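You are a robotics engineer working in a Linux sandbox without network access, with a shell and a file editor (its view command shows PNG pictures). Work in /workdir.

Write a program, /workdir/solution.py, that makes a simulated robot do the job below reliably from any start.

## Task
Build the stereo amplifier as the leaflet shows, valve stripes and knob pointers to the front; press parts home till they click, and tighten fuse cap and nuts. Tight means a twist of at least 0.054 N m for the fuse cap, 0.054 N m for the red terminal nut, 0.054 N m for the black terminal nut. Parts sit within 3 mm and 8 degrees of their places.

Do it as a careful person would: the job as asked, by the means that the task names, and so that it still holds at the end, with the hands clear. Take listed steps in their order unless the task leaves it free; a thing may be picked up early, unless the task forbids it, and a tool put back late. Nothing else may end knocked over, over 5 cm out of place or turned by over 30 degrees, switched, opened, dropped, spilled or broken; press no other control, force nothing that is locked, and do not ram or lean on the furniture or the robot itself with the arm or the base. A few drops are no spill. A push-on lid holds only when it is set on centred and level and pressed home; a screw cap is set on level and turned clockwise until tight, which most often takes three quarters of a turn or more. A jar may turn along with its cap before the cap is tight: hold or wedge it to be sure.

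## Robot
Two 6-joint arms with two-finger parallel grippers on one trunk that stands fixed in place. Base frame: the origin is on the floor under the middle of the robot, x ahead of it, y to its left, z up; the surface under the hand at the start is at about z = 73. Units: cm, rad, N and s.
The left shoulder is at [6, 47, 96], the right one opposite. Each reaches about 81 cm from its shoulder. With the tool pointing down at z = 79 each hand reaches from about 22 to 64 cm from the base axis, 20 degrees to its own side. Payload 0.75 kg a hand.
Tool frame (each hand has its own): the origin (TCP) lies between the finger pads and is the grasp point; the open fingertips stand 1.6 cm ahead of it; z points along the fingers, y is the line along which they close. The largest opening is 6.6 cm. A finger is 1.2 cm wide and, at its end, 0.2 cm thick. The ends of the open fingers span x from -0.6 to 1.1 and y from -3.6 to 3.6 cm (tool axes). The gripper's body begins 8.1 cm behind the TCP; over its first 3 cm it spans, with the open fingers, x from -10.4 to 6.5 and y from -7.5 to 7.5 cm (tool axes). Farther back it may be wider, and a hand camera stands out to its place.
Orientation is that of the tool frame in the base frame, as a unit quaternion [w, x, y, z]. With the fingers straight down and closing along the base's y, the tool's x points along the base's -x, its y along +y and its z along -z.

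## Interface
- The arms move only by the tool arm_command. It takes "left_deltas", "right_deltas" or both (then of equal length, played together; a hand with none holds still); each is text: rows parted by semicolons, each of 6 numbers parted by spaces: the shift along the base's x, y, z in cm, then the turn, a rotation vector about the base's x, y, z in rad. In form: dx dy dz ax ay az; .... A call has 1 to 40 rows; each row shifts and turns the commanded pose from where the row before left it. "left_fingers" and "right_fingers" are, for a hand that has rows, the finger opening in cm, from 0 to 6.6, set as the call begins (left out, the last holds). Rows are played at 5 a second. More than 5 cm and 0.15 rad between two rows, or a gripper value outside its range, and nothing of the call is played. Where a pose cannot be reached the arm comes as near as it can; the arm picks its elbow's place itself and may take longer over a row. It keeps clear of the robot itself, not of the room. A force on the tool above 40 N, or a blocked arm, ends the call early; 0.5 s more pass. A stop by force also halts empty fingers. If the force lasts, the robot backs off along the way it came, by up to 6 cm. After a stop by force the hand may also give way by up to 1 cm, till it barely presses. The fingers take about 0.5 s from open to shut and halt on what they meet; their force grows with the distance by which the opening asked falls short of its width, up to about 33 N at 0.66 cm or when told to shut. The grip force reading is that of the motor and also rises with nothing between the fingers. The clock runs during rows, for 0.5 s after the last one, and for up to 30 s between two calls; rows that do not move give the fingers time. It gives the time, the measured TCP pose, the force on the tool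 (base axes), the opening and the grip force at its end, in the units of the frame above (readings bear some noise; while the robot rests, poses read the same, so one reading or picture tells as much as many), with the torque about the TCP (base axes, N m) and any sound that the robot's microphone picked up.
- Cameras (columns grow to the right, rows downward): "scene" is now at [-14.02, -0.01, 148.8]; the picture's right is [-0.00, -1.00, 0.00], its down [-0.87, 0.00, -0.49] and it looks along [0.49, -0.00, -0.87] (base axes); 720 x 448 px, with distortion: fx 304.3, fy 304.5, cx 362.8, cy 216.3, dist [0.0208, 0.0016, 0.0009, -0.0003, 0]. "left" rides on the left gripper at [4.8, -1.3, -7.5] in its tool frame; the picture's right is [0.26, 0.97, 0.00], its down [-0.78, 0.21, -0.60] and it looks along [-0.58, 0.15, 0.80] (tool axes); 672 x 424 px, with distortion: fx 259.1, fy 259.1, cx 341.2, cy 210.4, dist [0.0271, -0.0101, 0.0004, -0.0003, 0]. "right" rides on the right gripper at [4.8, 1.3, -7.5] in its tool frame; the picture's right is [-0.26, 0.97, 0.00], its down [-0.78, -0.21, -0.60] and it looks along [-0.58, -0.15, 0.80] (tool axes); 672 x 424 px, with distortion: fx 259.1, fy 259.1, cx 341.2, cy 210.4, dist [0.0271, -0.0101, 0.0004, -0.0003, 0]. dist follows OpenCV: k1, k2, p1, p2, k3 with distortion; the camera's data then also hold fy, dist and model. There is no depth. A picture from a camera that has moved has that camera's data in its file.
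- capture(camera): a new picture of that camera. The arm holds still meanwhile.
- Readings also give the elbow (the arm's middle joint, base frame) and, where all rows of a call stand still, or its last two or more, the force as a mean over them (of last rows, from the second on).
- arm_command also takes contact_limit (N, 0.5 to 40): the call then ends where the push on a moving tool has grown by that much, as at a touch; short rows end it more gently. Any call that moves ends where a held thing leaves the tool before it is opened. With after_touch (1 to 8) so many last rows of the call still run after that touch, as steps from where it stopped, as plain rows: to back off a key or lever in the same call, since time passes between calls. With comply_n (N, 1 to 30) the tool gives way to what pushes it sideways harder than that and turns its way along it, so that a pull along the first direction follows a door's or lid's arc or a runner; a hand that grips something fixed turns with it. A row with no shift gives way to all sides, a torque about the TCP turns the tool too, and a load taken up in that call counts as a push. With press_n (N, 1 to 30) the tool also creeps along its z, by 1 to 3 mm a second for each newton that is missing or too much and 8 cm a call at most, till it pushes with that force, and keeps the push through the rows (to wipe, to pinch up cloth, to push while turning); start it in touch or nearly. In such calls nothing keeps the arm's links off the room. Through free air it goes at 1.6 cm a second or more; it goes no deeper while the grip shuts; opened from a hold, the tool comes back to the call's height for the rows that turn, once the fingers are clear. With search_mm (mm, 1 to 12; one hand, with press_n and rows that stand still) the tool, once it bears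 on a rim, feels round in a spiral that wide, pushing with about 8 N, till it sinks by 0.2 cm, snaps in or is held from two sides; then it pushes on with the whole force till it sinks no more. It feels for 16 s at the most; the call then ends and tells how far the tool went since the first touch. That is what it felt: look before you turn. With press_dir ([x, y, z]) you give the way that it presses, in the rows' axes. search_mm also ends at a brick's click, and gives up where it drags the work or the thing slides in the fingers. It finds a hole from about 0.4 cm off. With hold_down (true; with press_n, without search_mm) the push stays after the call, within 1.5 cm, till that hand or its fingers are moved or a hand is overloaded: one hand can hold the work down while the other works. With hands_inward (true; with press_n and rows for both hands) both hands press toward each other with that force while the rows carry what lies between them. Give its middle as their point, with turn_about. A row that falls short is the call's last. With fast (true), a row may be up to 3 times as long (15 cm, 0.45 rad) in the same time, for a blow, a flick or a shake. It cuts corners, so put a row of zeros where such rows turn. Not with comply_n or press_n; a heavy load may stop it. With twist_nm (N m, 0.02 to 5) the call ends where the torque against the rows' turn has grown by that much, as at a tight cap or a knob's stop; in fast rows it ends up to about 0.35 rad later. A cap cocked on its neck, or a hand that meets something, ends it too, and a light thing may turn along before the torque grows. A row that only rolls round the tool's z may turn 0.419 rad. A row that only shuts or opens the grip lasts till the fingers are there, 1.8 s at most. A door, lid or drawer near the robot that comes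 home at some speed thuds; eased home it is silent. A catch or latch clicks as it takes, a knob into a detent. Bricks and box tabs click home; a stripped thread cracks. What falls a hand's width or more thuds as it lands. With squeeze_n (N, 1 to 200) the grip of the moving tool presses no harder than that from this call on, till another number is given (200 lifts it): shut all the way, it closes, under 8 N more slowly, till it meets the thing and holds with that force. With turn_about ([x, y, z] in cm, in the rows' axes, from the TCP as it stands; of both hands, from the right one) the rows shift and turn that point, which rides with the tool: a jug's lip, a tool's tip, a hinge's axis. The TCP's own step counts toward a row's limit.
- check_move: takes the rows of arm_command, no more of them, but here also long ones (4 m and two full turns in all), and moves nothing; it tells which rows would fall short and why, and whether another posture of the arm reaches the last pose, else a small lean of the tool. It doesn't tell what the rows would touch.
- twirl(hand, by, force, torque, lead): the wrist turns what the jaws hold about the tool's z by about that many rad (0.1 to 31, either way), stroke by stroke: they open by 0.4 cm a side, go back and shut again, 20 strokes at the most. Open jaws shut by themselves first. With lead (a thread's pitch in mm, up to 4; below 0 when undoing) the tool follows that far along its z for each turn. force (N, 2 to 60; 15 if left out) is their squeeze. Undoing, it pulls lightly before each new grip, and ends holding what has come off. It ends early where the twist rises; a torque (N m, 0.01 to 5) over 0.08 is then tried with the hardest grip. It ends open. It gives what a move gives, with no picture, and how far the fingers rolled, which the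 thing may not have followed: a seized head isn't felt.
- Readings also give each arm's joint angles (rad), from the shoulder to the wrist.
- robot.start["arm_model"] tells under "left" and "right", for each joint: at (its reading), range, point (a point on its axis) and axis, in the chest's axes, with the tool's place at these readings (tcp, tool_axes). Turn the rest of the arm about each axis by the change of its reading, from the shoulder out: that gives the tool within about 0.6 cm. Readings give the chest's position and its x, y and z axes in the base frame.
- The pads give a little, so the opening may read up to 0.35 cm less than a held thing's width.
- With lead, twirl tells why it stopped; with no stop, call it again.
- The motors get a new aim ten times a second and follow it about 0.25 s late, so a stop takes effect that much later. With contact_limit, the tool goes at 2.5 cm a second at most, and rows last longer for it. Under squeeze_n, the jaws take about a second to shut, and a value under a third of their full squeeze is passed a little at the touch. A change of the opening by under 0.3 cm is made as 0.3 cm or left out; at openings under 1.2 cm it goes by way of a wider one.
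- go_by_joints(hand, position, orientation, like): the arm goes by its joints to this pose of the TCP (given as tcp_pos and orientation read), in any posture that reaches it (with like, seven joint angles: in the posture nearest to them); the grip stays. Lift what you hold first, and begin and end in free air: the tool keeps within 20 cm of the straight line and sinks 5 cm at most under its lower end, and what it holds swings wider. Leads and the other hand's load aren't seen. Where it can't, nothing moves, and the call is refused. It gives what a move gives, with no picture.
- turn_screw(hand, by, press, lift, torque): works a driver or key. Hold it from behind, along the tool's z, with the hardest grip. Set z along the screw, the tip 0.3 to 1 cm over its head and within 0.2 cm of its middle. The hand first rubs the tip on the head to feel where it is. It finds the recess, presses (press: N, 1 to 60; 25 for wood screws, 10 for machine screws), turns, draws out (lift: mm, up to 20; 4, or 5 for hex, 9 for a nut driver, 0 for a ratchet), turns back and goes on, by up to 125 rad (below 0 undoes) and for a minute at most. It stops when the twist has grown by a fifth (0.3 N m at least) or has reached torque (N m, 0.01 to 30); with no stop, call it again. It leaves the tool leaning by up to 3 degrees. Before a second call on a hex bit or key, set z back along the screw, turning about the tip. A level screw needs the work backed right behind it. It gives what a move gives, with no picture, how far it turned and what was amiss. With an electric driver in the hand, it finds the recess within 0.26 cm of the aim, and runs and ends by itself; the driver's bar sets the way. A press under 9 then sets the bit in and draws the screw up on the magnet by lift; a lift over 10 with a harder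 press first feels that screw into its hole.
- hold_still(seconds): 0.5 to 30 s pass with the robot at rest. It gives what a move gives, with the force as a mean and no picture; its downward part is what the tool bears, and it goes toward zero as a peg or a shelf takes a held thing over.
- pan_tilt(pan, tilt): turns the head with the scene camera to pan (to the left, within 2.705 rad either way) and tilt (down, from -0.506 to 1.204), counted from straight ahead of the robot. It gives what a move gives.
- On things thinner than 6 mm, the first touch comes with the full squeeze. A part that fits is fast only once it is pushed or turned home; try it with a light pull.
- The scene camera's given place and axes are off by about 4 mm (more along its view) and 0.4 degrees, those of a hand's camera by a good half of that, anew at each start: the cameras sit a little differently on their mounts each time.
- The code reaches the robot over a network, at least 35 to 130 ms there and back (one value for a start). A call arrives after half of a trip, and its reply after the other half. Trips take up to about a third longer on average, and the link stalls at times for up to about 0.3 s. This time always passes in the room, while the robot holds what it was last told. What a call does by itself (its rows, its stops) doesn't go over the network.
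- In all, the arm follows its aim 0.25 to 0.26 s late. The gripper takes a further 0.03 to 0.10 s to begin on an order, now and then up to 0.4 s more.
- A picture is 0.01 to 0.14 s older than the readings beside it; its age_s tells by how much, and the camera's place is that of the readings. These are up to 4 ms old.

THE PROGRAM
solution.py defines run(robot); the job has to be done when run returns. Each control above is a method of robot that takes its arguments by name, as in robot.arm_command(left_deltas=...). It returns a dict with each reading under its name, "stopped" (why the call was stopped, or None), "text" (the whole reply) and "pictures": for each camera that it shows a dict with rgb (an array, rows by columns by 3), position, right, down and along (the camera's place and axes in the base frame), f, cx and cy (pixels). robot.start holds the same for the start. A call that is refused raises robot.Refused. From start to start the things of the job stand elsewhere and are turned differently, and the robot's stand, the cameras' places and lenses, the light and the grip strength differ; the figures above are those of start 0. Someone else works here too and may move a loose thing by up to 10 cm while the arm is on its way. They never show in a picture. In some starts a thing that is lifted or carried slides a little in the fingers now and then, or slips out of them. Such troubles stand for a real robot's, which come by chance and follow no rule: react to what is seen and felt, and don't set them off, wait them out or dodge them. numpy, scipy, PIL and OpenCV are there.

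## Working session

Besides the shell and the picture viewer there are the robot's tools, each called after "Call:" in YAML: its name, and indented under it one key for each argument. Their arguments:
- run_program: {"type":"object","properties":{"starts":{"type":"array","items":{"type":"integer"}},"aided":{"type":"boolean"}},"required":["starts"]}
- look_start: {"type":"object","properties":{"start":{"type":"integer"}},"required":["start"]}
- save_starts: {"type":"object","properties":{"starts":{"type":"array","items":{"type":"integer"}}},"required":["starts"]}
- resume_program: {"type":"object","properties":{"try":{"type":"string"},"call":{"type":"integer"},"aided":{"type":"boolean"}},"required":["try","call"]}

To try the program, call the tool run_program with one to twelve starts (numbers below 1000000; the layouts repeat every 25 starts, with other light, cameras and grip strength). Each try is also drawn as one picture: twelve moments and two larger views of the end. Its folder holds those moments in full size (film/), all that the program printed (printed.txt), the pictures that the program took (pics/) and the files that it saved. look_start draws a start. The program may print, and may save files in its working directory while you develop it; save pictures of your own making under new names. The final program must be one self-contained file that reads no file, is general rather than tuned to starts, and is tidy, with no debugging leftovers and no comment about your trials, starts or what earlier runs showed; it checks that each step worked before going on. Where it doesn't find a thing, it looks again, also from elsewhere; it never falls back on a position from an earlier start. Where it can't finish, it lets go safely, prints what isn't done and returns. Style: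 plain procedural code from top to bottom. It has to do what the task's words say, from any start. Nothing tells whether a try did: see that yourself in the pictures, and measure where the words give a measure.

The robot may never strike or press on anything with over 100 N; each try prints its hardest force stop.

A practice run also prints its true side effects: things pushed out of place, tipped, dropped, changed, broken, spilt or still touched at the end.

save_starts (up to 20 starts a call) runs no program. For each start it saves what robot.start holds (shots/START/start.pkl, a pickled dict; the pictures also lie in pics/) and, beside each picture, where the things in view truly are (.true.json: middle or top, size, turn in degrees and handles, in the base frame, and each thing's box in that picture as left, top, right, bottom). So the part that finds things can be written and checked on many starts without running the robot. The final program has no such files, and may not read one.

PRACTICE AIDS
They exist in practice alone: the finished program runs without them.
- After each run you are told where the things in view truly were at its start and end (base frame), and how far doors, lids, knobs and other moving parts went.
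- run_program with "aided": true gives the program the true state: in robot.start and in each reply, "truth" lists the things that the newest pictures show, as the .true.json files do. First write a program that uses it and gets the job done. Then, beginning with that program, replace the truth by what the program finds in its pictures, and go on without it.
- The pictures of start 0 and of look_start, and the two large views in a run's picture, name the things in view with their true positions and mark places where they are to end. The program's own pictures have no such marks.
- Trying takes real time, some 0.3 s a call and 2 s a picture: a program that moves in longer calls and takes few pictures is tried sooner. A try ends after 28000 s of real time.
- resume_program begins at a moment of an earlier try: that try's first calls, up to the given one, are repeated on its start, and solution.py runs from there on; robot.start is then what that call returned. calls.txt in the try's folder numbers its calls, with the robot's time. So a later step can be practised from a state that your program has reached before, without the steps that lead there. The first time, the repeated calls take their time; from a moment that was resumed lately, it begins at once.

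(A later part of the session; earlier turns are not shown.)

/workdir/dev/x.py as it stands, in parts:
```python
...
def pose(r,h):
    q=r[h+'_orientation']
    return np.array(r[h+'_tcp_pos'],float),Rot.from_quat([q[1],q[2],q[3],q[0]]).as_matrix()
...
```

View /tmp/m.png

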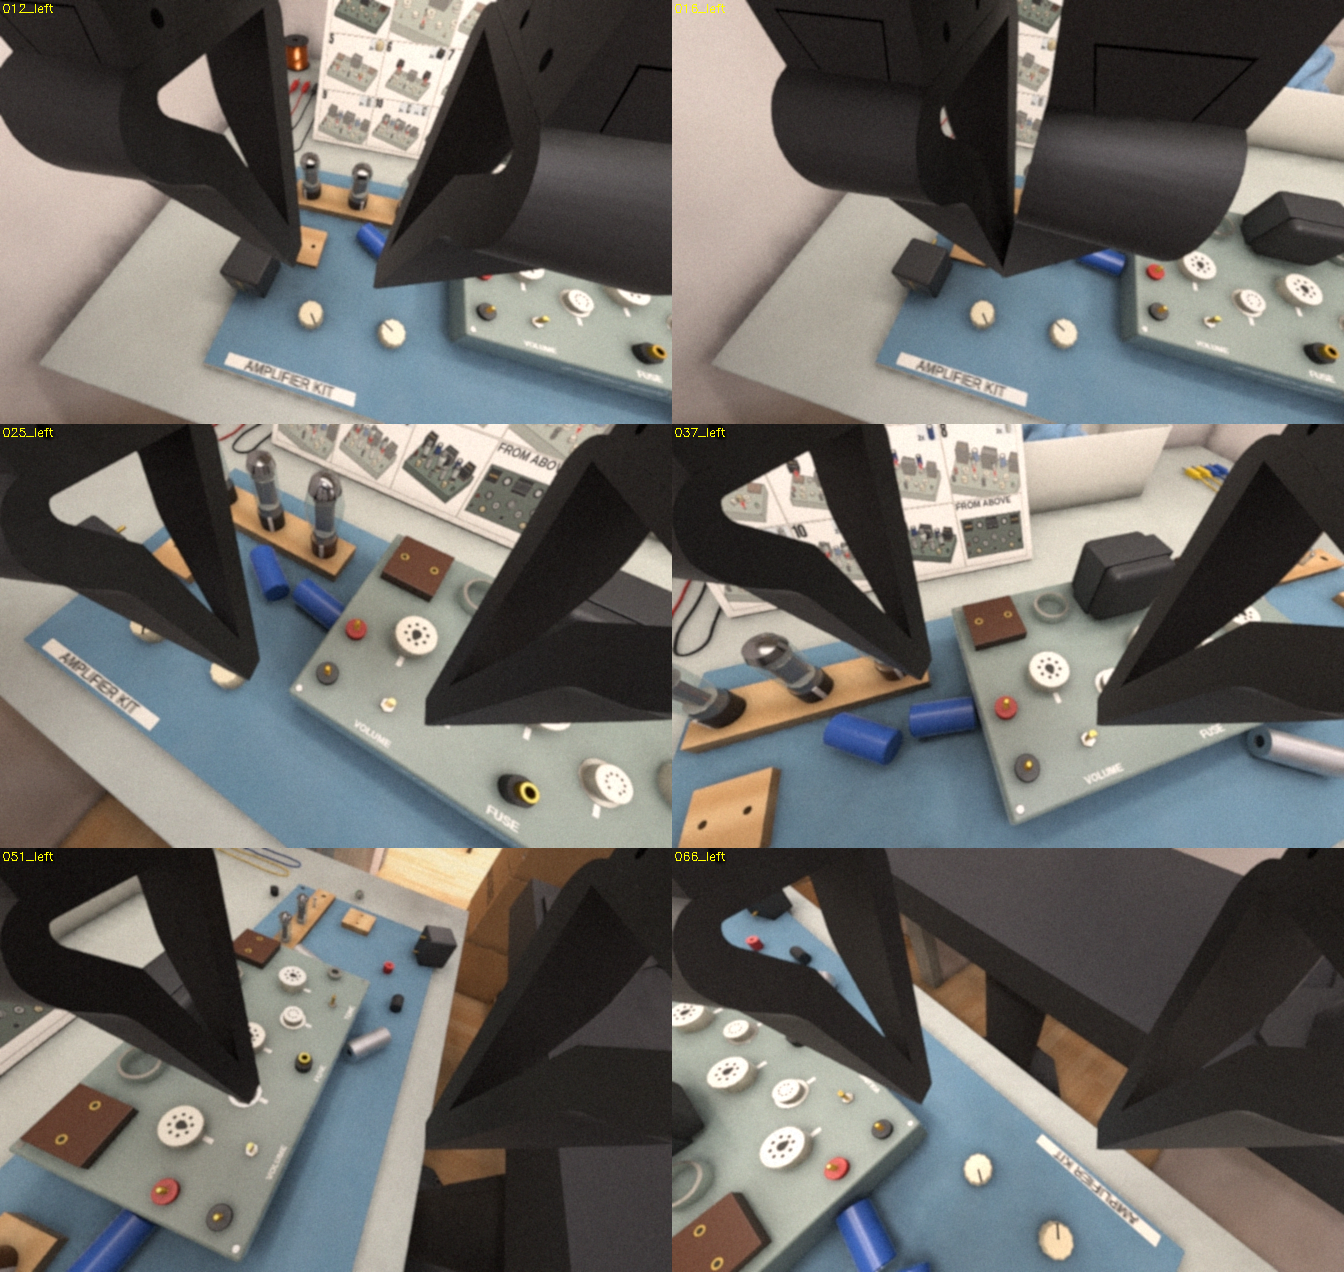

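```bash
cd /workdir && cat > dev/kin0.py <<'E'
import pickle,numpy as np
from scipy.spatial.transform import Rotation as Rot
from scipy.optimize import least_squares
np.set_printoptions(precision=3,suppress=True,linewidth=160)
import sys; sys.path.insert(0,'dev')
from x import pose
def R(ax,a): return Rot.from_rotvec(np.array(ax,float)*a).as_matrix()
def fk(q,sg,P):
    a,b,c,d=P[:4]
    R1=R([0,0,-sg],q[0])@R([0,1,0],q[1]+P[4])
    el=np.array([6,47*sg,96.])+R1@[a,0,b]
    R3=R1@R([0,1,0],q[3]-np.pi/2+P[5])
    w=el+R3@[c,0,0]
    R6=R3@R([-sg,0,0],q[4])@R([0,1,0],q[5])@R([-sg,0,0],q[6])
    return w+R6@[d,0,0],R6@np.array([[0,0,1],[0,1,0],[-1,0,0.]]),el
for s in (1,2,3):
  L=pickle.load(open(f'runs/004_start{s}/log.pkl','rb'))
  for h,sg in(('left',1),('right',-1)):
    G=[e[4] for e in L if e[0]=='go' and e[1]==h]
    def res(P):
        o=[]
        for r in G:
            p,Q,el=fk(r[h+'_joint angles'],sg,P);p2,Q2=pose(r,h)
            o.append(np.r_[p-p2,np.degrees(Rot.from_matrix(Q@Q2.T).as_rotvec()),el-r[h+'_elbow']])
        return np.array(o)
    o=least_squares(lambda P:res(P).ravel(),[5.955,30,30,20,0,0])
    print(s,h,o.x,res(o.x).std(0),res(o.x).mean(0)[:3])
    C=[]
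    for e in L:
        if e[0]=='cap' and e[1]==h:
            p,Q=pose(e[4],h);c=e[2]
            C.append(np.r_[Q.T@(c['position']-p),Q.T@c['right'],Q.T@c['down'],Q.T@c['along']])
    print(np.mean(C,0).round(4).tolist(),np.std(C,0)[:6],c['f'],c['fy'],c['cx'],c['cy'],c['dist'].tolist())
E
python3 dev/kin0.py
```

```text
1 left [ 7.093 29.753 29.997 19.982 -0.038  0.038] [0.021 0.034 0.037 0.058 0.067 0.077 0.026 0.03  0.034] [ 0.001 -0.001  0.001]
[4.7682, -1.2908, -7.6177, 0.2556, 0.9668, 0.0011, -0.7754, 0.2057, -0.5971, -0.5775, 0.1517, 0.8022] [0.036 0.028 0.103 0.001 0.    0.003] 259.1 259.1 341.2 210.4 [0.0271, -0.0101, 0.0004, -0.0003, 0.0]
1 right [ 5.129 30.158 29.998 19.981  0.027 -0.028] [0.025 0.034 0.035 0.061 0.065 0.073 0.039 0.034 0.036] [ 0.005 -0.007  0.001]
[4.7753, 1.3466, -7.5474, -0.2563, 0.9666, 0.0002, -0.7758, -0.2056, -0.5966, -0.5766, -0.153, 0.8025] [0.014 0.021 0.028 0.001 0.    0.001] 259.1 259.1 341.2 210.4 [0.0271, -0.0101, 0.0004, -0.0003, 0.0]
2 left [ 5.945 30.006 29.995 19.997  0.    -0.001] [0.025 0.023 0.036 0.063 0.061 0.065 0.03  0.034 0.034] [ 0.007  0.011 -0.   ]
[4.7807, -1.2827, -7.5849, 0.2577, 0.9662, -0.0008, -0.7753, 0.2062, -0.597, -0.5767, 0.1545, 0.8023] [0.014 0.017 0.017 0.001 0.    0.001] 259.1 259.1 341.2 210.4 [0.0271, -0.0101, 0.0004, -0.0003, 0.0]
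2 right [ 4.763 30.212 29.996 19.985  0.04  -0.04 ] [0.029 0.026 0.029 0.059 0.085 0.062 0.03  0.032 0.035] [-0.002  0.005  0.001]
[4.7752, 1.3447, -7.5472, -0.2545, 0.9671, -0.0002, -0.7755, -0.2042, -0.5974, -0.5778, -0.1518, 0.8019] [0.016 0.014 0.027 0.001 0.    0.002] 259.1 259.1 341.2 210.4 [0.0271, -0.0101, 0.0004, -0.0003, 0.0]
3 left [ 6.958 29.785 30.008 19.975 -0.034  0.034] [0.029 0.026 0.038 0.069 0.093 0.056 0.034 0.036 0.032] [-0.006 -0.006  0.002]
[4.7837, -1.291, -7.5918, 0.2571, 0.9664, -0.0002, -0.7752, 0.2061, -0.5972, -0.5771, 0.1537, 0.8021] [0.019 0.017 0.025 0.001 0.    0.001] 259.1 259.1 341.2 210.4 [0.0271, -0.0101, 0.0004, -0.0003, 0.0]
3 right [ 5.08  30.148 30.016 19.977  0.029 -0.029] [0.023 0.029 0.027 0.056 0.056 0.073 0.029 0.033 0.029] [ 0.     0.002 -0.001]
[4.7831, 1.3503, -7.5483, -0.2551, 0.9669, 0.0001, -0.7757, -0.2046, -0.597, -0.5772, -0.1524, 0.8022] [0.016 0.011 0.017 0.001 0.    0.001] 259.1 259.1 341.2 210.4 [0.0271, -0.0101, 0.0004, -0.0003, 0.0]
```

```bash
cd /workdir && mkdir -p src && cat > src/10_geometry.py <<'E'
# ---------------------------------------------------------------------------
# Frames and arm kinematics. A pose is a 4 x 4 matrix; lengths are in cm.
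# ---------------------------------------------------------------------------

X, Y, Z = np.eye(3)
SIDE = {"left": 1, "right": -1}
OTHER = {"left": "right", "right": "left"}
UPPER_ARM = np.array([5.955, 0.0, 30.0])
FOREARM = 30.0
WRIST_TO_TCP = 20.0
FLANGE_TO_TOOL = np.array([[0.0, 0, 1], [0, 1, 0], [-1, 0, 0]])
JOINT_LOW = np.array([-3.05, -1.81, 0.04, -3.05, -1.83, -3.05])
JOINT_HIGH = np.array([3.05, 1.22, 3.10, 3.05, 2.19, 3.05])


def unit(v):
    return v / (np.linalg.norm(v, axis=-1, keepdims=True) + 1e-12)


def wrap(angle):
    return (angle + np.pi) % (2 * np.pi) - np.pi


def rot(vector):
    return cv2.Rodrigues(np.asarray(vector, float))[0]


def rotvec(matrix):
    return Rotation.from_matrix(matrix[:3, :3]).as_rotvec()


def frame(position=(0, 0, 0), turn=None):
    pose = np.eye(4)
    pose[:3, 3] = position
    if turn is not None:
        pose[:3, :3] = turn
    return pose


def inverse(pose):
    return frame(-pose[:3, :3].T @ pose[:3, 3], pose[:3, :3].T)


def apply(pose, points):
    return np.asarray(points) @ pose[:3, :3].T + pose[:3, 3]


def shifted(pose, shift):
    return frame(pose[:3, 3] + shift, pose[:3, :3])


def nudged(pose, step):
    """The pose shifted by step[:3] and turned about its own origin by step[3:]."""
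    return frame(pose[:3, 3] + step[:3], rot(step[3:]) @ pose[:3, :3])


def difference(goal, pose):
    """The step that nudges pose to goal."""
    return np.r_[goal[:3, 3] - pose[:3, 3], rotvec(goal[:3, :3] @ pose[:3, :3].T)]


def shoulder(hand):
    return np.array([6.0, 47.0 * SIDE[hand], 96.0])


def arm_chain(hand, q):
    """Tool pose, and a point and the direction of each joint's axis."""
    side = SIDE[hand]
    upper = rot(-side * q[0] * Z) @ rot(q[1] * Y)
    lower = upper @ rot((q[2] - np.pi / 2) * Y)
    rolled = lower @ rot(-side * q[3] * X)
    flange = rolled @ rot(q[4] * Y) @ rot(-side * q[5] * X)
    base = shoulder(hand)
    elbow = base + upper @ UPPER_ARM
    wrist = elbow + FOREARM * lower[:, 0]
    tool = frame(wrist + WRIST_TO_TCP * flange[:, 0], flange @ FLANGE_TO_TOOL)
    points = np.array([base, base, elbow, wrist, wrist, wrist])
    axes = np.array([-side * Z, upper[:, 1], upper[:, 1], -side * lower[:, 0],
                     rolled[:, 1], -side * flange[:, 0]])
    return tool, points, axes


def tool_pose(hand, q):
    return arm_chain(hand, q)[0]


def postures(hand, pose, margin=0.1):
    """The sets of joint angles that reach the pose, well inside their ranges."""
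    side = SIDE[hand]
    wrist = pose[:3, 3] - WRIST_TO_TCP * pose[:3, 2] - shoulder(hand)
    out, reach, upper = math.hypot(*wrist[:2]), math.hypot(*wrist), math.hypot(*UPPER_ARM)
    if not 17.0 < reach < upper + FOREARM - 0.3 - 12 * margin or out < 9.0:
        return []
    heading = math.atan2(wrist[1], wrist[0])
    lift = math.atan2(wrist[2], out) + math.acos(
        (upper ** 2 + reach ** 2 - FOREARM ** 2) / (2 * upper * reach))
    dip = math.atan2(upper * math.sin(lift) - wrist[2], out - upper * math.cos(lift))
    lean = math.atan2(UPPER_ARM[2], UPPER_ARM[0]) - lift
    m = (rot(heading * Z) @ rot(dip * Y)).T @ pose[:3, :3] @ FLANGE_TO_TOOL.T
    found = []
    for flip in (1, -1):
        q = np.array([-side * heading, lean, dip - lean + np.pi / 2,
                      -side * math.atan2(flip * m[1, 0], -flip * m[2, 0]),
                      flip * math.acos(min(1.0, max(-1.0, m[0, 0]))),
                      -side * math.atan2(flip * m[0, 1], flip * m[0, 2])])
        if np.all(q > JOINT_LOW + margin) and np.all(q < JOINT_HIGH - margin):
            found.append(q)
    return found
E
cat > src/00_head.py <<'E'
import itertools
import math

import cv2
import numpy as np
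from scipy import ndimage
from scipy.spatial.transform import Rotation
E
cat > dev/L.py <<'E'
import glob,pickle,sys,os,time
for _f in sorted(glob.glob('/workdir/src/[0-8]*.py')): exec(compile(open(_f).read(),_f,'exec'))
np.set_printoptions(precision=3,suppress=True,linewidth=170)
def rpose(r,h):
    q=r[h+'_orientation']
    return frame(r[h+'_tcp_pos'],Rotation.from_quat([q[1],q[2],q[3],q[0]]).as_matrix())
def rq(r,h): return np.delete(r[h+'_joint angles'],2)
E
cat > dev/kin1.py <<'E'
from L import *
L=pickle.load(open(f'/workdir/runs/004_start3/log.pkl','rb'))
for h in SIDE:
    prev=None
    for e in L:
        if e[0]=='go' and e[1]==h:
            q=rq(e[4],h); c=postures(h,frame(e[2],e[3]),0)
            if c and prev is not None:
                c=min(c,key=lambda a:abs(a-q).sum())
                print(h[0],np.round((c-q)*1000),np.round(q-prev,2),'reach' in e[4]['text'], e[4][h+'_force'])
            prev=q
E
cd dev; python3 kin1.py; python3 -c "import matplotlib" ; python3 -c "import torch"; python3 -c "import numba"; which gcc g++; pip list 2>/dev/null
```

```text
l [  8.  23. -11. -12.  -8.  12.] [ 0.44  0.3  -0.13  0.   -0.19  0.44] False [-4.8, 3.9, -1.8]
l [  8.  23. -11. -12.  -7.  10.] [ 0.  0.  0.  0. -0.  0.] False [-5.8, 3.8, -2.1]
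l [  8.  21. -10. -12.  -7.  10.] [ 0.  0. -0.  0.  0.  0.] False [-5.4, 3.8, -3.9]
l [  8.  19.  -8. -12.  -7.  10.] [ 0.  0. -0.  0.  0.  0.] False [-6.5, 2.8, -3.5]
l [  8.  19.  -8. -12.  -7.  10.] [0. 0. 0. 0. 0. 0.] False [-6.1, 3.3, -2.7]
l [  8.  19.  -8. -12.  -7.  10.] [0. 0. 0. 0. 0. 0.] False [-4.5, 2.7, -2.0]
l [ -1.  17. -25.   8.  13.   2.] [ 0.07  0.55 -0.47  0.12 -0.01  0.73] False [-8.4, 5.8, -1.2]
l [  2.  23. -37.   8.  24.   1.] [ 0.1   0.33 -0.58  0.12  0.39 -0.02] False [-12.5, 9.8, -3.1]
l [ -1.  -4. -22.   2.  12.  -1.] [-0.04  0.   -0.01  0.01  0.04 -0.21] False [1.7, -1.9, -0.5]
l [  0. -10. -21.  -7.  14.  -2.] [-0.03 -0.    0.16 -0.02 -0.17 -0.24] False [9.4, -6.6, 0.3]
l [  4. -14. -44. -13.  16.   8.] [ 0.24 -0.02 -0.06 -0.18 -0.32  0.06] False [-1.0, 0.8, -3.5]
l [  6.  26. -49.  -6.  27.   1.] [ 0.03  0.07 -0.12  0.01  0.23 -0.13] False [-1.2, 1.3, 1.2]
l [  3. -27.  -7. -19.  -1.   8.] [-0.11 -0.27  0.49 -0.18 -0.2  -0.26] False [8.7, -9.2, -0.2]
l [  5.  20. -34. -11.  17.   6.] [ 0.13  0.08 -0.14 -0.03  0.15 -0.05] False [-6.5, 9.1, -0.5]
l [  4.  20. -34. -16.  13.  -4.] [-0.2   0.24 -0.39  0.33  0.46 -0.35] False [-12.9, 9.6, -1.3]
l [  8. -26. -30. -30.  12. -26.] [ 0.01 -0.5   1.01 -0.11 -0.79 -0.25] False [9.8, -6.7, -1.4]
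l [  6.  35. -85. -32.  40. -43.] [ 0.12  0.39 -0.71 -0.08  0.47 -0.03] False [-11.0, 13.1, -1.3]
l [  9. -28. -27. -33.   9. -39.] [ 0.02 -0.25  0.45 -0.1  -0.11 -0.15] False [9.6, -10.6, -0.7]
l [  11.   17. -121.  -18.   44.  -42.] [ 0.   -0.34  0.74  0.23 -0.71 -0.18] False [9.0, -12.3, -0.3]
l [   9.   10. -103.  -22.   37.  -41.] [-0.03 -0.05  0.05 -0.13  0.   -0.2 ] False [5.8, -8.9, -2.2]
l [  7.  12. -98. -22.  32. -60.] [ 0.19 -0.01  0.01 -0.31  0.11  0.05] False [4.3, -7.5, -1.7]
l [   5.   51. -106.  -14.   20.  -58.] [-0.1   0.01 -0.03  0.13 -0.12 -0.28] False [-7.3, 9.1, 0.0]
l [  9.  -7. -55. -11.  -1. -39.] [-0.12 -0.23  0.52  0.23 -0.21 -0.36] False [6.4, -8.6, -2.1]
l [ 10.  39. -87. -12.  12. -50.] [ 0.03  0.1  -0.38 -0.09  0.28 -0.1 ] False [-6.9, 9.4, -2.2]
l [  5.  -9. -49.   0. -11. -49.] [-0.1  -0.09  0.35  0.13 -0.37 -0.33] False [7.9, -7.5, -0.9]
l [ 11.  -9. -38.  -8.  -8. -47.] [ 0.04 -0.14  0.2  -0.3   0.11 -0.01] False [6.1, -6.3, -3.4]
l [ 30.   7. -36. -17.  -3. -12.] [-0.31 -0.42  0.17  0.19  0.14  1.17] False [5.7, -4.5, -0.2]
l [ 62.  17. -28. -19.   3.  15.] [-0.47 -0.33  0.13  0.    0.17  0.93] False [4.6, -0.5, -0.2]
r [ 5. 10. -6. -7. -8.  6.] [ 0.43  0.31 -0.13  0.   -0.18  0.44] False [-6.0, -4.3, -2.8]
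r [ 5. 10. -4. -7. -8.  6.] [ 0.  0. -0.  0.  0.  0.] False [-5.8, -4.3, -2.4]
r [ 3. 10. -4. -7. -8.  5.] [0. 0. 0. 0. 0. 0.] False [-4.7, -2.6, -1.9]
r [ 3. 10. -4. -7. -8.  5.] [0. 0. 0. 0. 0. 0.] False [-2.3, -2.9, -0.4]
r [ 3. 10. -4. -7. -8.  5.] [0. 0. 0. 0. 0. 0.] False [-3.7, -2.8, -1.3]
r [ 3. 10. -4. -7. -8.  5.] [0. 0. 0. 0. 0. 0.] False [-3.1, -1.9, -0.9]
r [ 775.  455. -687. -375.   63.  422.] [-0.83 -1.15  1.62  0.65 -0.63  0.69] False [7.3, 0.5, 1.8]
r [1095. -322.  262. -396.   10.  701.] [-1.16 -0.02 -0.16  0.02  0.06  0.28] False [-4.0, 5.9, -3.5]Traceback (most recent call last):
  File "<string>", line 1, in <module>
    import matplotlib
ModuleNotFoundError: No module named 'matplotlib'
Traceback (most recent call last):
  File "<string>", line 1, in <module>
    import torch
ModuleNotFoundError: No module named 'torch'
Traceback (most recent call last):
  File "<string>", line 1, in <module>
    import numba
ModuleNotFoundError: No module named 'numba'
which: no gcc in (/usr/local/sbin:/usr/local/bin:/usr/sbin:/usr/bin:/sbin:/bin)
which: no g++ in (/usr/local/sbin:/usr/local/bin:/usr/sbin:/usr/bin:/sbin:/bin)
```

```bash
cd /workdir/dev && cat > kin1.py <<'E'
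from L import *
L=pickle.load(open(f'/workdir/runs/004_start3/log.pkl','rb'))
for h in SIDE:
    n=0
    for e in L:
        if e[0]=='go' and e[1]==h:
            n+=1
            if not ((h=='left' and 14<n<22) or (h=='right' and (7<n<14 or n>27))): continue
            T=frame(e[2],e[3]); w=T[:3,3]-20*T[:3,2]-shoulder(h)
            print(h[0],e[2].round(1),'reach %.1f'%np.linalg.norm(w),difference(T,rpose(e[4],h)).round(2),rq(e[4],h),[l[-70:] for l in e[4]['text'].split('\n') if 'reach' in l])
E
python3 kin1.py
```

```text
l [39.5  8.9 90. ] reach 54.8 [ 0.19 -0.35 -0.1   0.01 -0.01 -0.  ] [ 0.906  0.667  1.112 -0.147  1.484  0.403] []
l [41.1 12.4 90.1] reach 58.7 [ 0.21 -0.16 -0.24  0.01 -0.01 -0.01] [0.709 0.904 0.726 0.187 1.941 0.049] []
l [43.  12.3 93.1] reach 61.1 [ 0.61  0.01  0.3   0.01  0.   -0.05] [ 0.702  1.051  0.356  0.183  2.169 -0.056] ['nt 5 at its end (1 is at the shoulder); short by 0.8 cm and 0.035 rad)']
l [40.4 15.4 90.6] reach 51.1 [ 0.71 -0.38  1.96 -0.01 -0.05 -0.04] [ 0.716  0.552  1.363  0.073  1.382 -0.307] []
l [41.4  8.3 89.7] reach 59.6 [ 0.59 -0.29  0.5   0.01 -0.02 -0.05] [ 0.84   0.939  0.651 -0.012  1.85  -0.34 ] []
l [37.8 13.8 92.4] reach 54.8 [ 0.61 -0.33  2.03 -0.02 -0.04 -0.05] [ 0.86   0.689  1.105 -0.113  1.742 -0.489] []
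l [39.7  5.7 92.1] reach 62.0 [ 0.65 -1.29  0.34 -0.    0.   -0.07] [ 0.899  1.1    0.264 -0.058  2.129 -0.627] ['nt 5 at its end (1 is at the shoulder); short by 1.1 cm and 0.017 rad)']
r [42.4  1.3 90.5] reach 64.8 [ 1.21  5.19 -1.25  0.01  0.06 -0.11] [0.822 1.061 0.319 0.192 1.908 1.461] ['an: row 8 (row 8: the arm is stretched; short by 1.7 cm and 0.035 rad)']
r [40.5 13.5 91.5] reach 73.6 [-0.68 17.35 -0.28 -0.03 -0.06  0.07] [0.822 1.063 0.312 0.192 1.911 1.464] ['an: row 1 (row 1: the arm is stretched; short by 3.0 cm and 0.052 rad)']
r [43.1  9.6 90.1] reach 73.0 [ 0.26 16.25 -0.48 -0.04 -0.06  0.12] [0.782 1.103 0.276 0.147 1.979 1.286] ['an: row 2 (row 2: the arm is stretched; short by 1.2 cm and 0.052 rad)']
r [40.9  8.5 90.6] reach 63.5 [ 0.35 16.52  0.88 -0.03 -0.12  0.09] [0.784 0.562 1.311 0.18  1.157 0.99 ] []
r [44.6 12.7 93.1] reach 70.0 [ 0.22 16.46 -0.49 -0.04 -0.1   0.09] [0.812 0.78  0.784 0.093 1.456 0.902] []
r [45.  18.7 90.6] reach 81.3 [ 0.57 21.07 -2.44 -0.24  0.05  0.23] [0.831 1.051 0.278 0.087 1.772 0.901] ['an: row 2 (row 2: the arm is stretched; short by 1.7 cm and 0.105 rad)']
r [37.7 15.5 93. ] reach 69.3 [-0.43 25.64  1.74  0.17 -0.37  0.44] [ 0.845  0.686  1.042  0.026  1.634 -1.522] []
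r [39.2 19.9 91.9] reach 77.1 [-0.16 26.25  0.21  0.07 -0.21  0.55] [ 0.972  1.101  0.278 -0.272  2.091 -1.587] ['an: row 4 (row 4: the arm is stretched; short by 0.7 cm and 0.052 rad)']
r [ 34.7  -9.5 100. ] reach 53.0 [-0.25 26.01  0.21 -0.3  -0.28  0.42] [ 0.143 -0.052  1.897  0.375  1.466 -0.901] []
r [ 30. -45. 105.] reach 37.7 [ 0.04 25.84 -0.13 -0.31  0.26  0.42] [-1.012 -0.068  1.733  0.396  1.527 -0.618] []
```

```bash
cd /workdir/dev && cat >> L.py <<'E'
def cpose(c):
    u,_,v=np.linalg.svd(np.column_stack([c['right'],c['down'],c['along']])); return frame(c['position'],u@v)
def grid(im,x0,y0,sc,step=50):
    im=cv2.resize(im,None,fx=sc,fy=sc,interpolation=cv2.INTER_CUBIC)
    for x in range(0,800,step):
        u=int((x-x0+.5)*sc); cv2.line(im,(u,0),(u,8),(0,255,255),1); cv2.putText(im,str(x),(u+2,18),0,.4,(0,255,255))
        for y in range(0,500,step): cv2.drawMarker(im,(u,int((y-y0+.5)*sc)),(0,255,255),0,4)
    for y in range(0,500,step):
        v=int((y-y0+.5)*sc); cv2.putText(im,str(y),(2,v+4),0,.4,(0,255,255))
    return im
E
python3 -c "
from L import *
for s in range(20):
    d=pickle.load(open(f'../shots/{s}/start.pkl','rb'))
    o=[]
    for c in ('left','right','scene'):
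        im=d['pictures'][c]['rgb'];g=im.mean(2)
        gx=np.hypot(*np.gradient(g)); gb=np.hypot(*np.gradient(cv2.GaussianBlur(g,(0,0),2)))
        m=gb>np.percentile(gb,99.5)
        o.append('sharp %.2f noise %.1f p90 %s'%(np.percentile(gx[m]/gb[m],80),np.median(abs(g-cv2.medianBlur(g.astype('float32'),5)))*1.5,np.percentile(im.reshape(-1,3),90,axis=0)))
    print(s,' | '.join(o))
im=cv2.imread('../shots/0/pics/000_left.png')
cv2.imwrite('/tmp/m.png',grid(im[0:260,80:560],80,0,3))
"
```

```text
0 sharp 2.46 noise 0.5 p90 [218. 213. 206.] | sharp 3.30 noise 1.0 p90 [209. 196. 191.] | sharp 3.35 noise 1.5 p90 [213. 201. 197.]
1 sharp 2.84 noise 1.0 p90 [213. 213. 204.] | sharp 2.48 noise 2.0 p90 [227. 216. 202.] | sharp 2.69 noise 2.0 p90 [210. 208. 207.]
2 sharp 1.95 noise 2.0 p90 [204. 193. 181.] | sharp 2.79 noise 1.5 p90 [202. 186. 174.] | sharp 2.95 noise 1.0 p90 [202. 194. 188.]
3 sharp 2.51 noise 0.5 p90 [245. 235. 233.] | sharp 2.22 noise 2.0 p90 [230. 217. 214.] | sharp 2.89 noise 1.0 p90 [206. 193. 191.]
4 sharp 2.67 noise 1.0 p90 [221. 222. 217.] | sharp 2.89 noise 1.0 p90 [246. 229. 212.] | sharp 2.97 noise 1.5 p90 [225. 211. 202.]
5 sharp 2.81 noise 2.0 p90 [138. 135. 133.] | sharp 2.52 noise 2.0 p90 [229. 220. 207.] | sharp 3.05 noise 2.0 p90 [230. 222. 217.]
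6 sharp 2.47 noise 2.0 p90 [241. 236. 223.] | sharp 2.42 noise 1.5 p90 [212. 199. 188.] | sharp 3.28 noise 1.0 p90 [219. 210. 206.]
7 sharp 2.05 noise 1.0 p90 [219. 216. 201.] | sharp 2.62 noise 2.0 p90 [235. 224. 203.] | sharp 3.13 noise 2.5 p90 [192. 190. 189.]
8 sharp 2.36 noise 0.5 p90 [216. 214. 206.] | sharp 2.64 noise 1.0 p90 [178. 165. 154.] | sharp 3.13 noise 1.5 p90 [228. 213. 202.]
9 sharp 2.68 noise 1.5 p90 [248. 246. 241.] | sharp 2.33 noise 2.5 p90 [219. 209. 201.] | sharp 2.74 noise 1.5 p90 [223. 206. 198.]
10 sharp 2.06 noise 2.0 p90 [227. 231. 222.] | sharp 2.51 noise 1.5 p90 [185. 171. 159.] | sharp 3.14 noise 1.0 p90 [218. 215. 209.]
11 sharp 2.61 noise 0.5 p90 [249. 250. 236.] | sharp 2.07 noise 2.0 p90 [218. 209. 203.] | sharp 2.89 noise 1.0 p90 [215. 201. 187.]
12 sharp 2.95 noise 1.0 p90 [222. 219. 210.] | sharp 3.14 noise 1.5 p90 [255. 255. 255.] | sharp 2.55 noise 1.5 p90 [211. 208. 205.]
13 sharp 2.66 noise 2.0 p90 [192. 195. 193.] | sharp 1.92 noise 2.0 p90 [248. 233. 230.] | sharp 3.05 noise 1.5 p90 [237. 234. 235.]
14 sharp 2.95 noise 1.0 p90 [224. 215. 203.] | sharp 2.24 noise 0.5 p90 [220. 204. 193.] | sharp 3.22 noise 1.5 p90 [226. 204. 192.]
15 sharp 2.61 noise 2.0 p90 [210. 212. 203.] | sharp 1.93 noise 1.5 p90 [201. 194. 187.] | sharp 3.08 noise 1.5 p90 [213. 217. 209.]
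16 sharp 2.95 noise 2.0 p90 [221. 220. 212.] | sharp 2.61 noise 1.5 p90 [244. 235. 229.] | sharp 2.59 noise 2.0 p90 [254. 251. 250.]
17 sharp 2.49 noise 1.0 p90 [188. 192. 189.] | sharp 2.93 noise 1.0 p90 [255. 255. 255.] | sharp 3.14 noise 1.5 p90 [211. 217. 216.]
18 sharp 2.82 noise 1.0 p90 [236. 216. 208.] | sharp 2.62 noise 0.5 p90 [235. 208. 189.] | sharp 2.68 noise 2.0 p90 [215. 203. 197.]
19 sharp 2.83 noise 1.0 p90 [225. 216. 204.] | sharp 2.73 noise 2.0 p90 [222. 210. 196.] | sharp 3.41 noise 1.5 p90 [191. 176. 164.]
```

View /tmp/m.png

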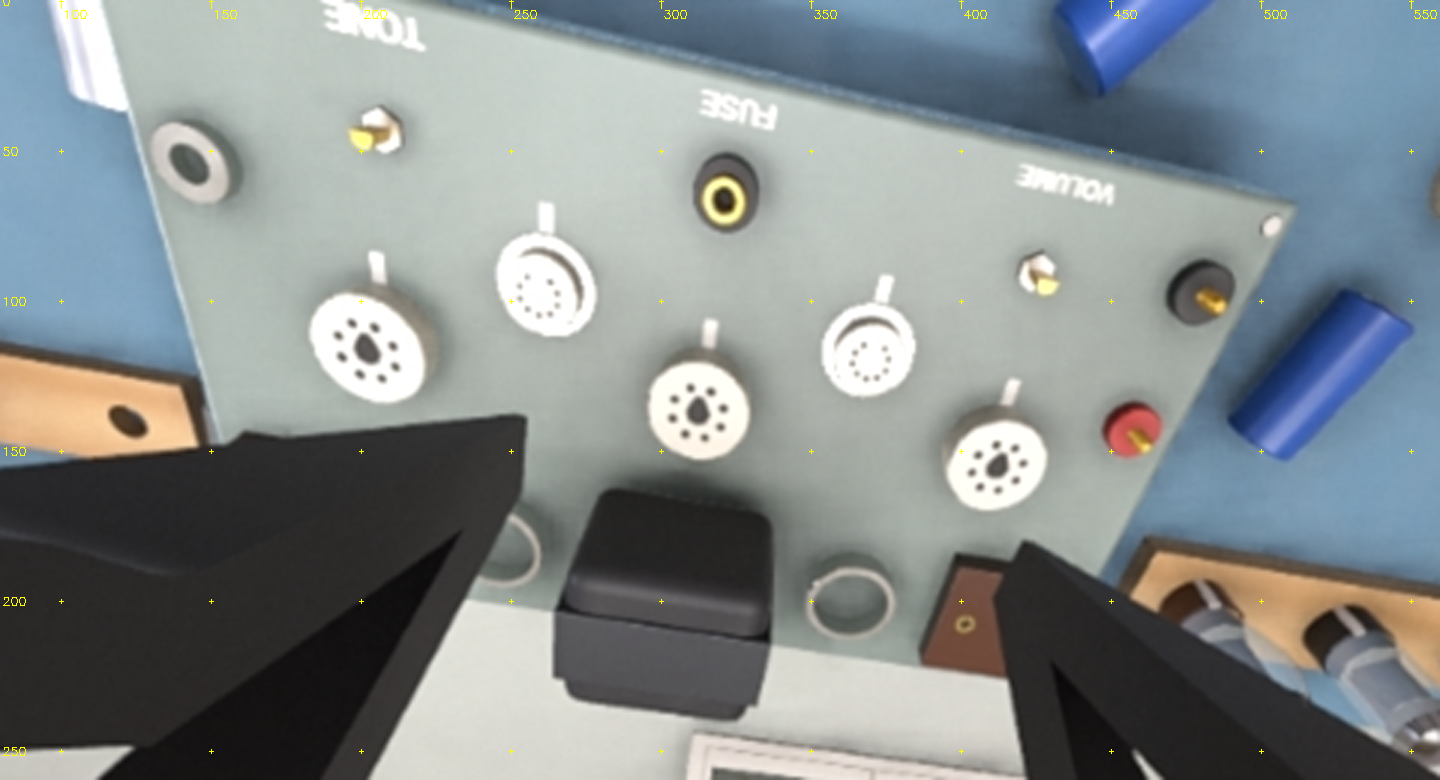

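```bash
cd /workdir/dev && cat > ../src/20_camera.py <<'E'
# ---------------------------------------------------------------------------
# Cameras. A view is a dict with an undistorted image, its lens and its pose.
# ---------------------------------------------------------------------------

def stated_camera_pose(picture):
    u, _, v = np.linalg.svd(np.column_stack([picture[k] for k in ("right", "down", "along")]))
    return frame(picture["position"], u @ v)


def make_view(picture):
    lens = np.array([[picture["f"], 0, picture["cx"] - 0.5],
                     [0, picture.get("fy", picture["f"]), picture["cy"] - 0.5], [0, 0, 1.0]])
    rgb = np.asarray(picture["rgb"], np.float32)
    size = rgb.shape[1::-1]
    map_x, map_y = cv2.initUndistortRectifyMap(
        lens, np.asarray(picture.get("dist", np.zeros(5)), float), None, lens, size, cv2.CV_32FC1)
    image = cv2.remap(rgb, map_x, map_y, cv2.INTER_CUBIC, borderMode=cv2.BORDER_REPLICATE)
    return {"image": image.clip(0, 255), "f": lens.diagonal()[:2], "centre": lens[:2, 2],
            "size": np.array(size), "pose": stated_camera_pose(picture),
            "free": np.ones(image.shape[:2], bool)}


def project(view, points):
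    """Pixels of points; those behind the camera land far outside the picture."""
    local = (np.asarray(points) - view["pose"][:3, 3]) @ view["pose"][:3, :3]
    depth = local[..., 2:]
    pixels = local[..., :2] / np.maximum(depth, 0.3) * view["f"] + view["centre"]
    return np.where(depth > 0.3, pixels, -1e4)


def rays(view, pixels):
    flat = (np.asarray(pixels, float) - view["centre"]) / view["f"]
    return np.concatenate([flat, np.ones_like(flat[..., :1])], -1) @ view["pose"][:3, :3].T


def on_level(view, pixels, height):
    """Where the lines of sight through pixels meet a level plane."""
    ways, eye = rays(view, pixels), view["pose"][:3, 3]
    return eye + ways * (height - eye[2]) / np.minimum(ways[..., 2:], -1e-3)


def sample(image, pixels):
    """Image values at a list or a grid of pixels."""
    grid = np.asarray(pixels, np.float32)
    if grid.size == 0:
        return np.zeros(grid.shape[:-1] + image.shape[2:], image.dtype)
    values = cv2.remap(image, grid.reshape(len(grid), -1, 2), None, cv2.INTER_LINEAR,
                       borderMode=cv2.BORDER_REPLICATE)
    return values.reshape(grid.shape[:-1] + image.shape[2:])


def in_sight(view, pixels, border=3):
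    """Which pixels lie in the picture and are not behind the robot."""
    inside = np.all((pixels >= border) & (pixels <= view["size"] - 1 - border), -1)
    index = np.rint(pixels).astype(int) * inside[..., None]
    return inside & view["free"][index[..., 1], index[..., 0]]
E
python3 -c "
from L import *
d=pickle.load(open('../shots/0/start.pkl','rb'))
v=make_view(d['pictures']['left'])
P=dict(lamp=(188,160),tone=(378,130),fuse=(724,198),vol=(1038,272),blk=(1203,295),red=(1133,430),nR=(540,292),nL=(870,358),oR=(367,346),oM=(698,410),oL=(997,464),capL=(852,602),corner=(1297,203),pl=(965,624))
for k,p in P.items(): print(k,on_level(v,np.array(p)/3+[80,0],79))
L=pickle.load(open('../runs/004_start3/log.pkl','rb'))
v=make_view([e for e in L if e[0]=='cap'][0][2])
xs,ys=np.meshgrid(np.arange(100,10,-.125),np.arange(85,-65,-.125),indexing='ij')
im=sample(v['image'],project(v,np.dstack([xs,ys,xs*0+73.5])))[:,:,::-1].astype('uint8').copy()
for x in range(10,101,10):
  for y in range(-60,90,10):
    u=(int((85-y)*8),int((100-x)*8));cv2.drawMarker(im,u,(0,255,255),0,5)
    if x==20 or y==80: cv2.putText(im,f'{x},{y}',u,0,.35,(0,255,255))
cv2.imwrite('/tmp/m.png',im)
"
```

```text
lamp [35.134 -4.83  79.   ]
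tone [32.946  0.554 79.   ]
fuse [32.101 10.565 79.   ]
vol [31.587 20.737 79.   ]
blk [30.855 26.285 79.   ]
red [35.574 26.437 79.   ]
nR [36.222  5.4   79.   ]
nL [35.532 16.391 79.   ]
oR [39.402 -0.044 79.   ]
oM [38.788 11.084 79.   ]
oL [38.031 22.203 79.   ]
capL [45.266 18.889 79.   ]
corner [27.765 27.582 79.   ]
pl [45.156 23.919 79.   ]
```

View /tmp/m.png

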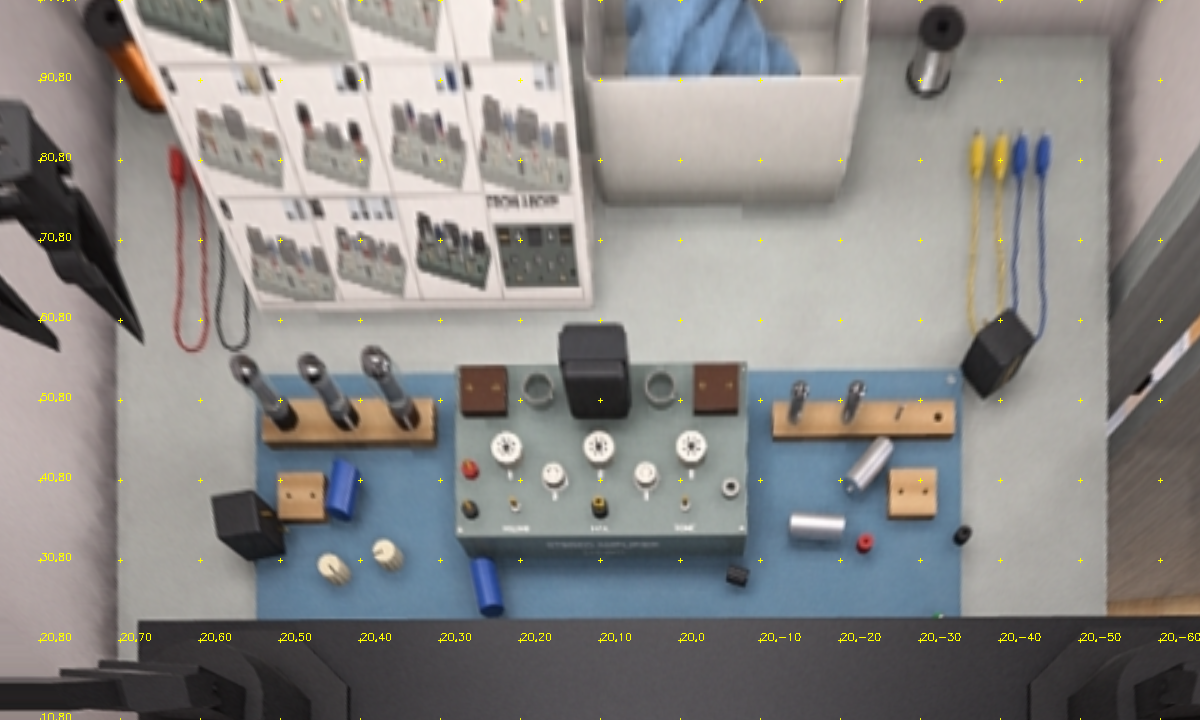

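```bash
cd /workdir
cat > dev/x.py <<'E'
from L import *
DOWN=np.diag([-1.,1,-1])
def rv(*a): return rot(np.radians(a))
class Xp:
    def __init__(s,robot):
        s.robot=robot; s.r=robot.start; s.log=[('start',{k:v for k,v in robot.start.items() if k!='pictures'})]
        s.cmd={h:rpose(robot.start,h) for h in SIDE}
        s.aim={h:s.ik(h,s.cmd[h],rq(robot.start,h),0) for h in SIDE}
    def ik(s,h,T,like=None,m=.1):
        c=[q for q in postures(h,T,m) if q[4]>.15]
        return c[0] if c else None
    def goq(s,h,q,hold=0,n=None,**k):
        q0=s.aim[h]
        n=n or int(max(abs(q-q0).sum()/.14,np.linalg.norm(tool_pose(h,q)[:3,3]-s.cmd[h][:3,3])/3))+1
        rows=[]
        for i in range(n):
            T=tool_pose(h,q0+(q-q0)*(i+1)/n); rows.append(' '.join('%.5f'%x for x in difference(T,s.cmd[h]))); s.cmd[h]=T
        rows+=['0 0 0 0 0 0']*hold
        while rows:
            r=s.robot.arm_command(**{h+'_deltas':';'.join(rows[:40])},**k); rows=rows[40:]
        s.aim[h]=q.copy(); s.r=r; s.log.append(('go',h,q.copy(),None,dict(r)))
        if r['stopped'] or 'reach' in r['text']:
            print('STOP',[l for l in r['text'].split('\n') if 'reach' in l or 'stop' in l],s.cmd[h][:3,3]); s.cmd[h]=rpose(r,h); s.aim[h]=rq(r,h)
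        return r
    def go(s,h,T,**k):
        q=s.ik(h,T)
        if q is None: print('unreachable',h,T[:3,3]); return None
        return s.goq(h,q,**k)
    def cap(s,h,tag=None):
        r=s.robot.capture(camera=h); s.log.append(('cap',h,r['pictures'][h],r.get('truth'),dict(s.r),tag)); return r
    def save(s): pickle.dump(s.log,open('log.pkl','wb'))
E
cat > solution.py <<'E'
import sys; sys.path.insert(0,'/workdir/dev')
from x import *
def run(robot):
    x=Xp(robot)
    try: main(x,robot)
    finally: x.save()
def main(x,robot):
    f=[t for t in robot.start['truth'] if t['name']=='cartridge fuse'][0]['centre']
    c=np.array([f[0]-6.5,f[1]+35.5,0])
    rng=np.random.default_rng(int(f[0]))
    home={h:frame([28,42*sg,106],DOWN) for h,sg in SIDE.items()}
    for h in SIDE: x.go(h,home[h])
    robot.pan_tilt(pan=0,tilt=.87); truth=x.cap('scene')['truth']
    for h,sg in SIDE.items():
        x.go(h,frame([40,20*sg,97],rv(0,0,-30*sg)@DOWN))
        q0=x.aim[h].copy()
        for a in (0,5,10,15,20,25,30,35,40,45,50,50,50,40,30,20,10,5,0,-5,-10,-10,40,-10,40,-20,-20):
            x.goq(h,q0+a*1e-3*np.array([1,-1,1,1,1,1]))
        for i in range(12): x.goq(h,q0+rng.uniform(-.05,.05,6),hold=i%3)
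        x.goq(h,x.aim[h],hold=20)
        n=0
        spots=[(-7,0),(-7,10),(-7,-10),(-5,-15),(-5,15),(-3,5.5),(-3,-5.5),(0,11),(0,-11),(0,0),(7,13),(7,-13),(7,8),(7,-8)]
        for sp in sorted(spots,key=lambda a:-a[1]*sg):
          for rep in range(2):
            for k in range(60):
                R=rv(0,0,sg*rng.uniform(-130,30))@rv(rng.uniform(-10,10),rng.uniform(-35,10),0)@DOWN
                T=frame(c+[sp[0],sp[1],79.5]-R[:,2]*(rng.uniform(5.5,7) if sp[0]<-1 else 10 if abs(sp[1])<10 else 8),R)
                up=shifted(T,[0,0,93-T[2,3]])
                if x.ik(h,T) is not None and x.ik(h,up) is not None:
                    x.go(h,up,hold=1); 
                    if rep: x.cap(h,'ch')
                    x.go(h,T,hold=1); x.cap(h,'ch'); x.go(h,up); break
        x.go(h,frame([40,20*sg,100],rv(0,0,-30*sg)@DOWN))
        for t in truth:
            p=np.array(t['centre'])
            if (p[1]-c[1])*sg<0: continue
            for yaw in (-90,0,90,160):
                R=rv(0,0,-sg*yaw+ (20 if t['tilt']<10 else 0))@rv(0,-15,0)@DOWN
                T=frame([p[0],p[1],t['foot_top_z'][1]]-R[:,2]*5,R)
                if abs(p[0]-c[0])<17 and abs(p[1]-c[1])<24: T[2,3]=max(T[2,3],84)
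                if sg>0 and p[0]>c[0]-2: T[2,3]=max(T[2,3],88)
                if p[0]<33: T[2,3]=max(T[2,3],83)
                up=shifted(T,[0,0,93-T[2,3]])
                if x.ik(h,T) is not None and x.ik(h,up) is not None:
                    x.go(h,up); x.go(h,T,hold=1); x.cap(h,t); x.go(h,up)
        x.go(h,home[h])
E
```

```text
(no output)
```

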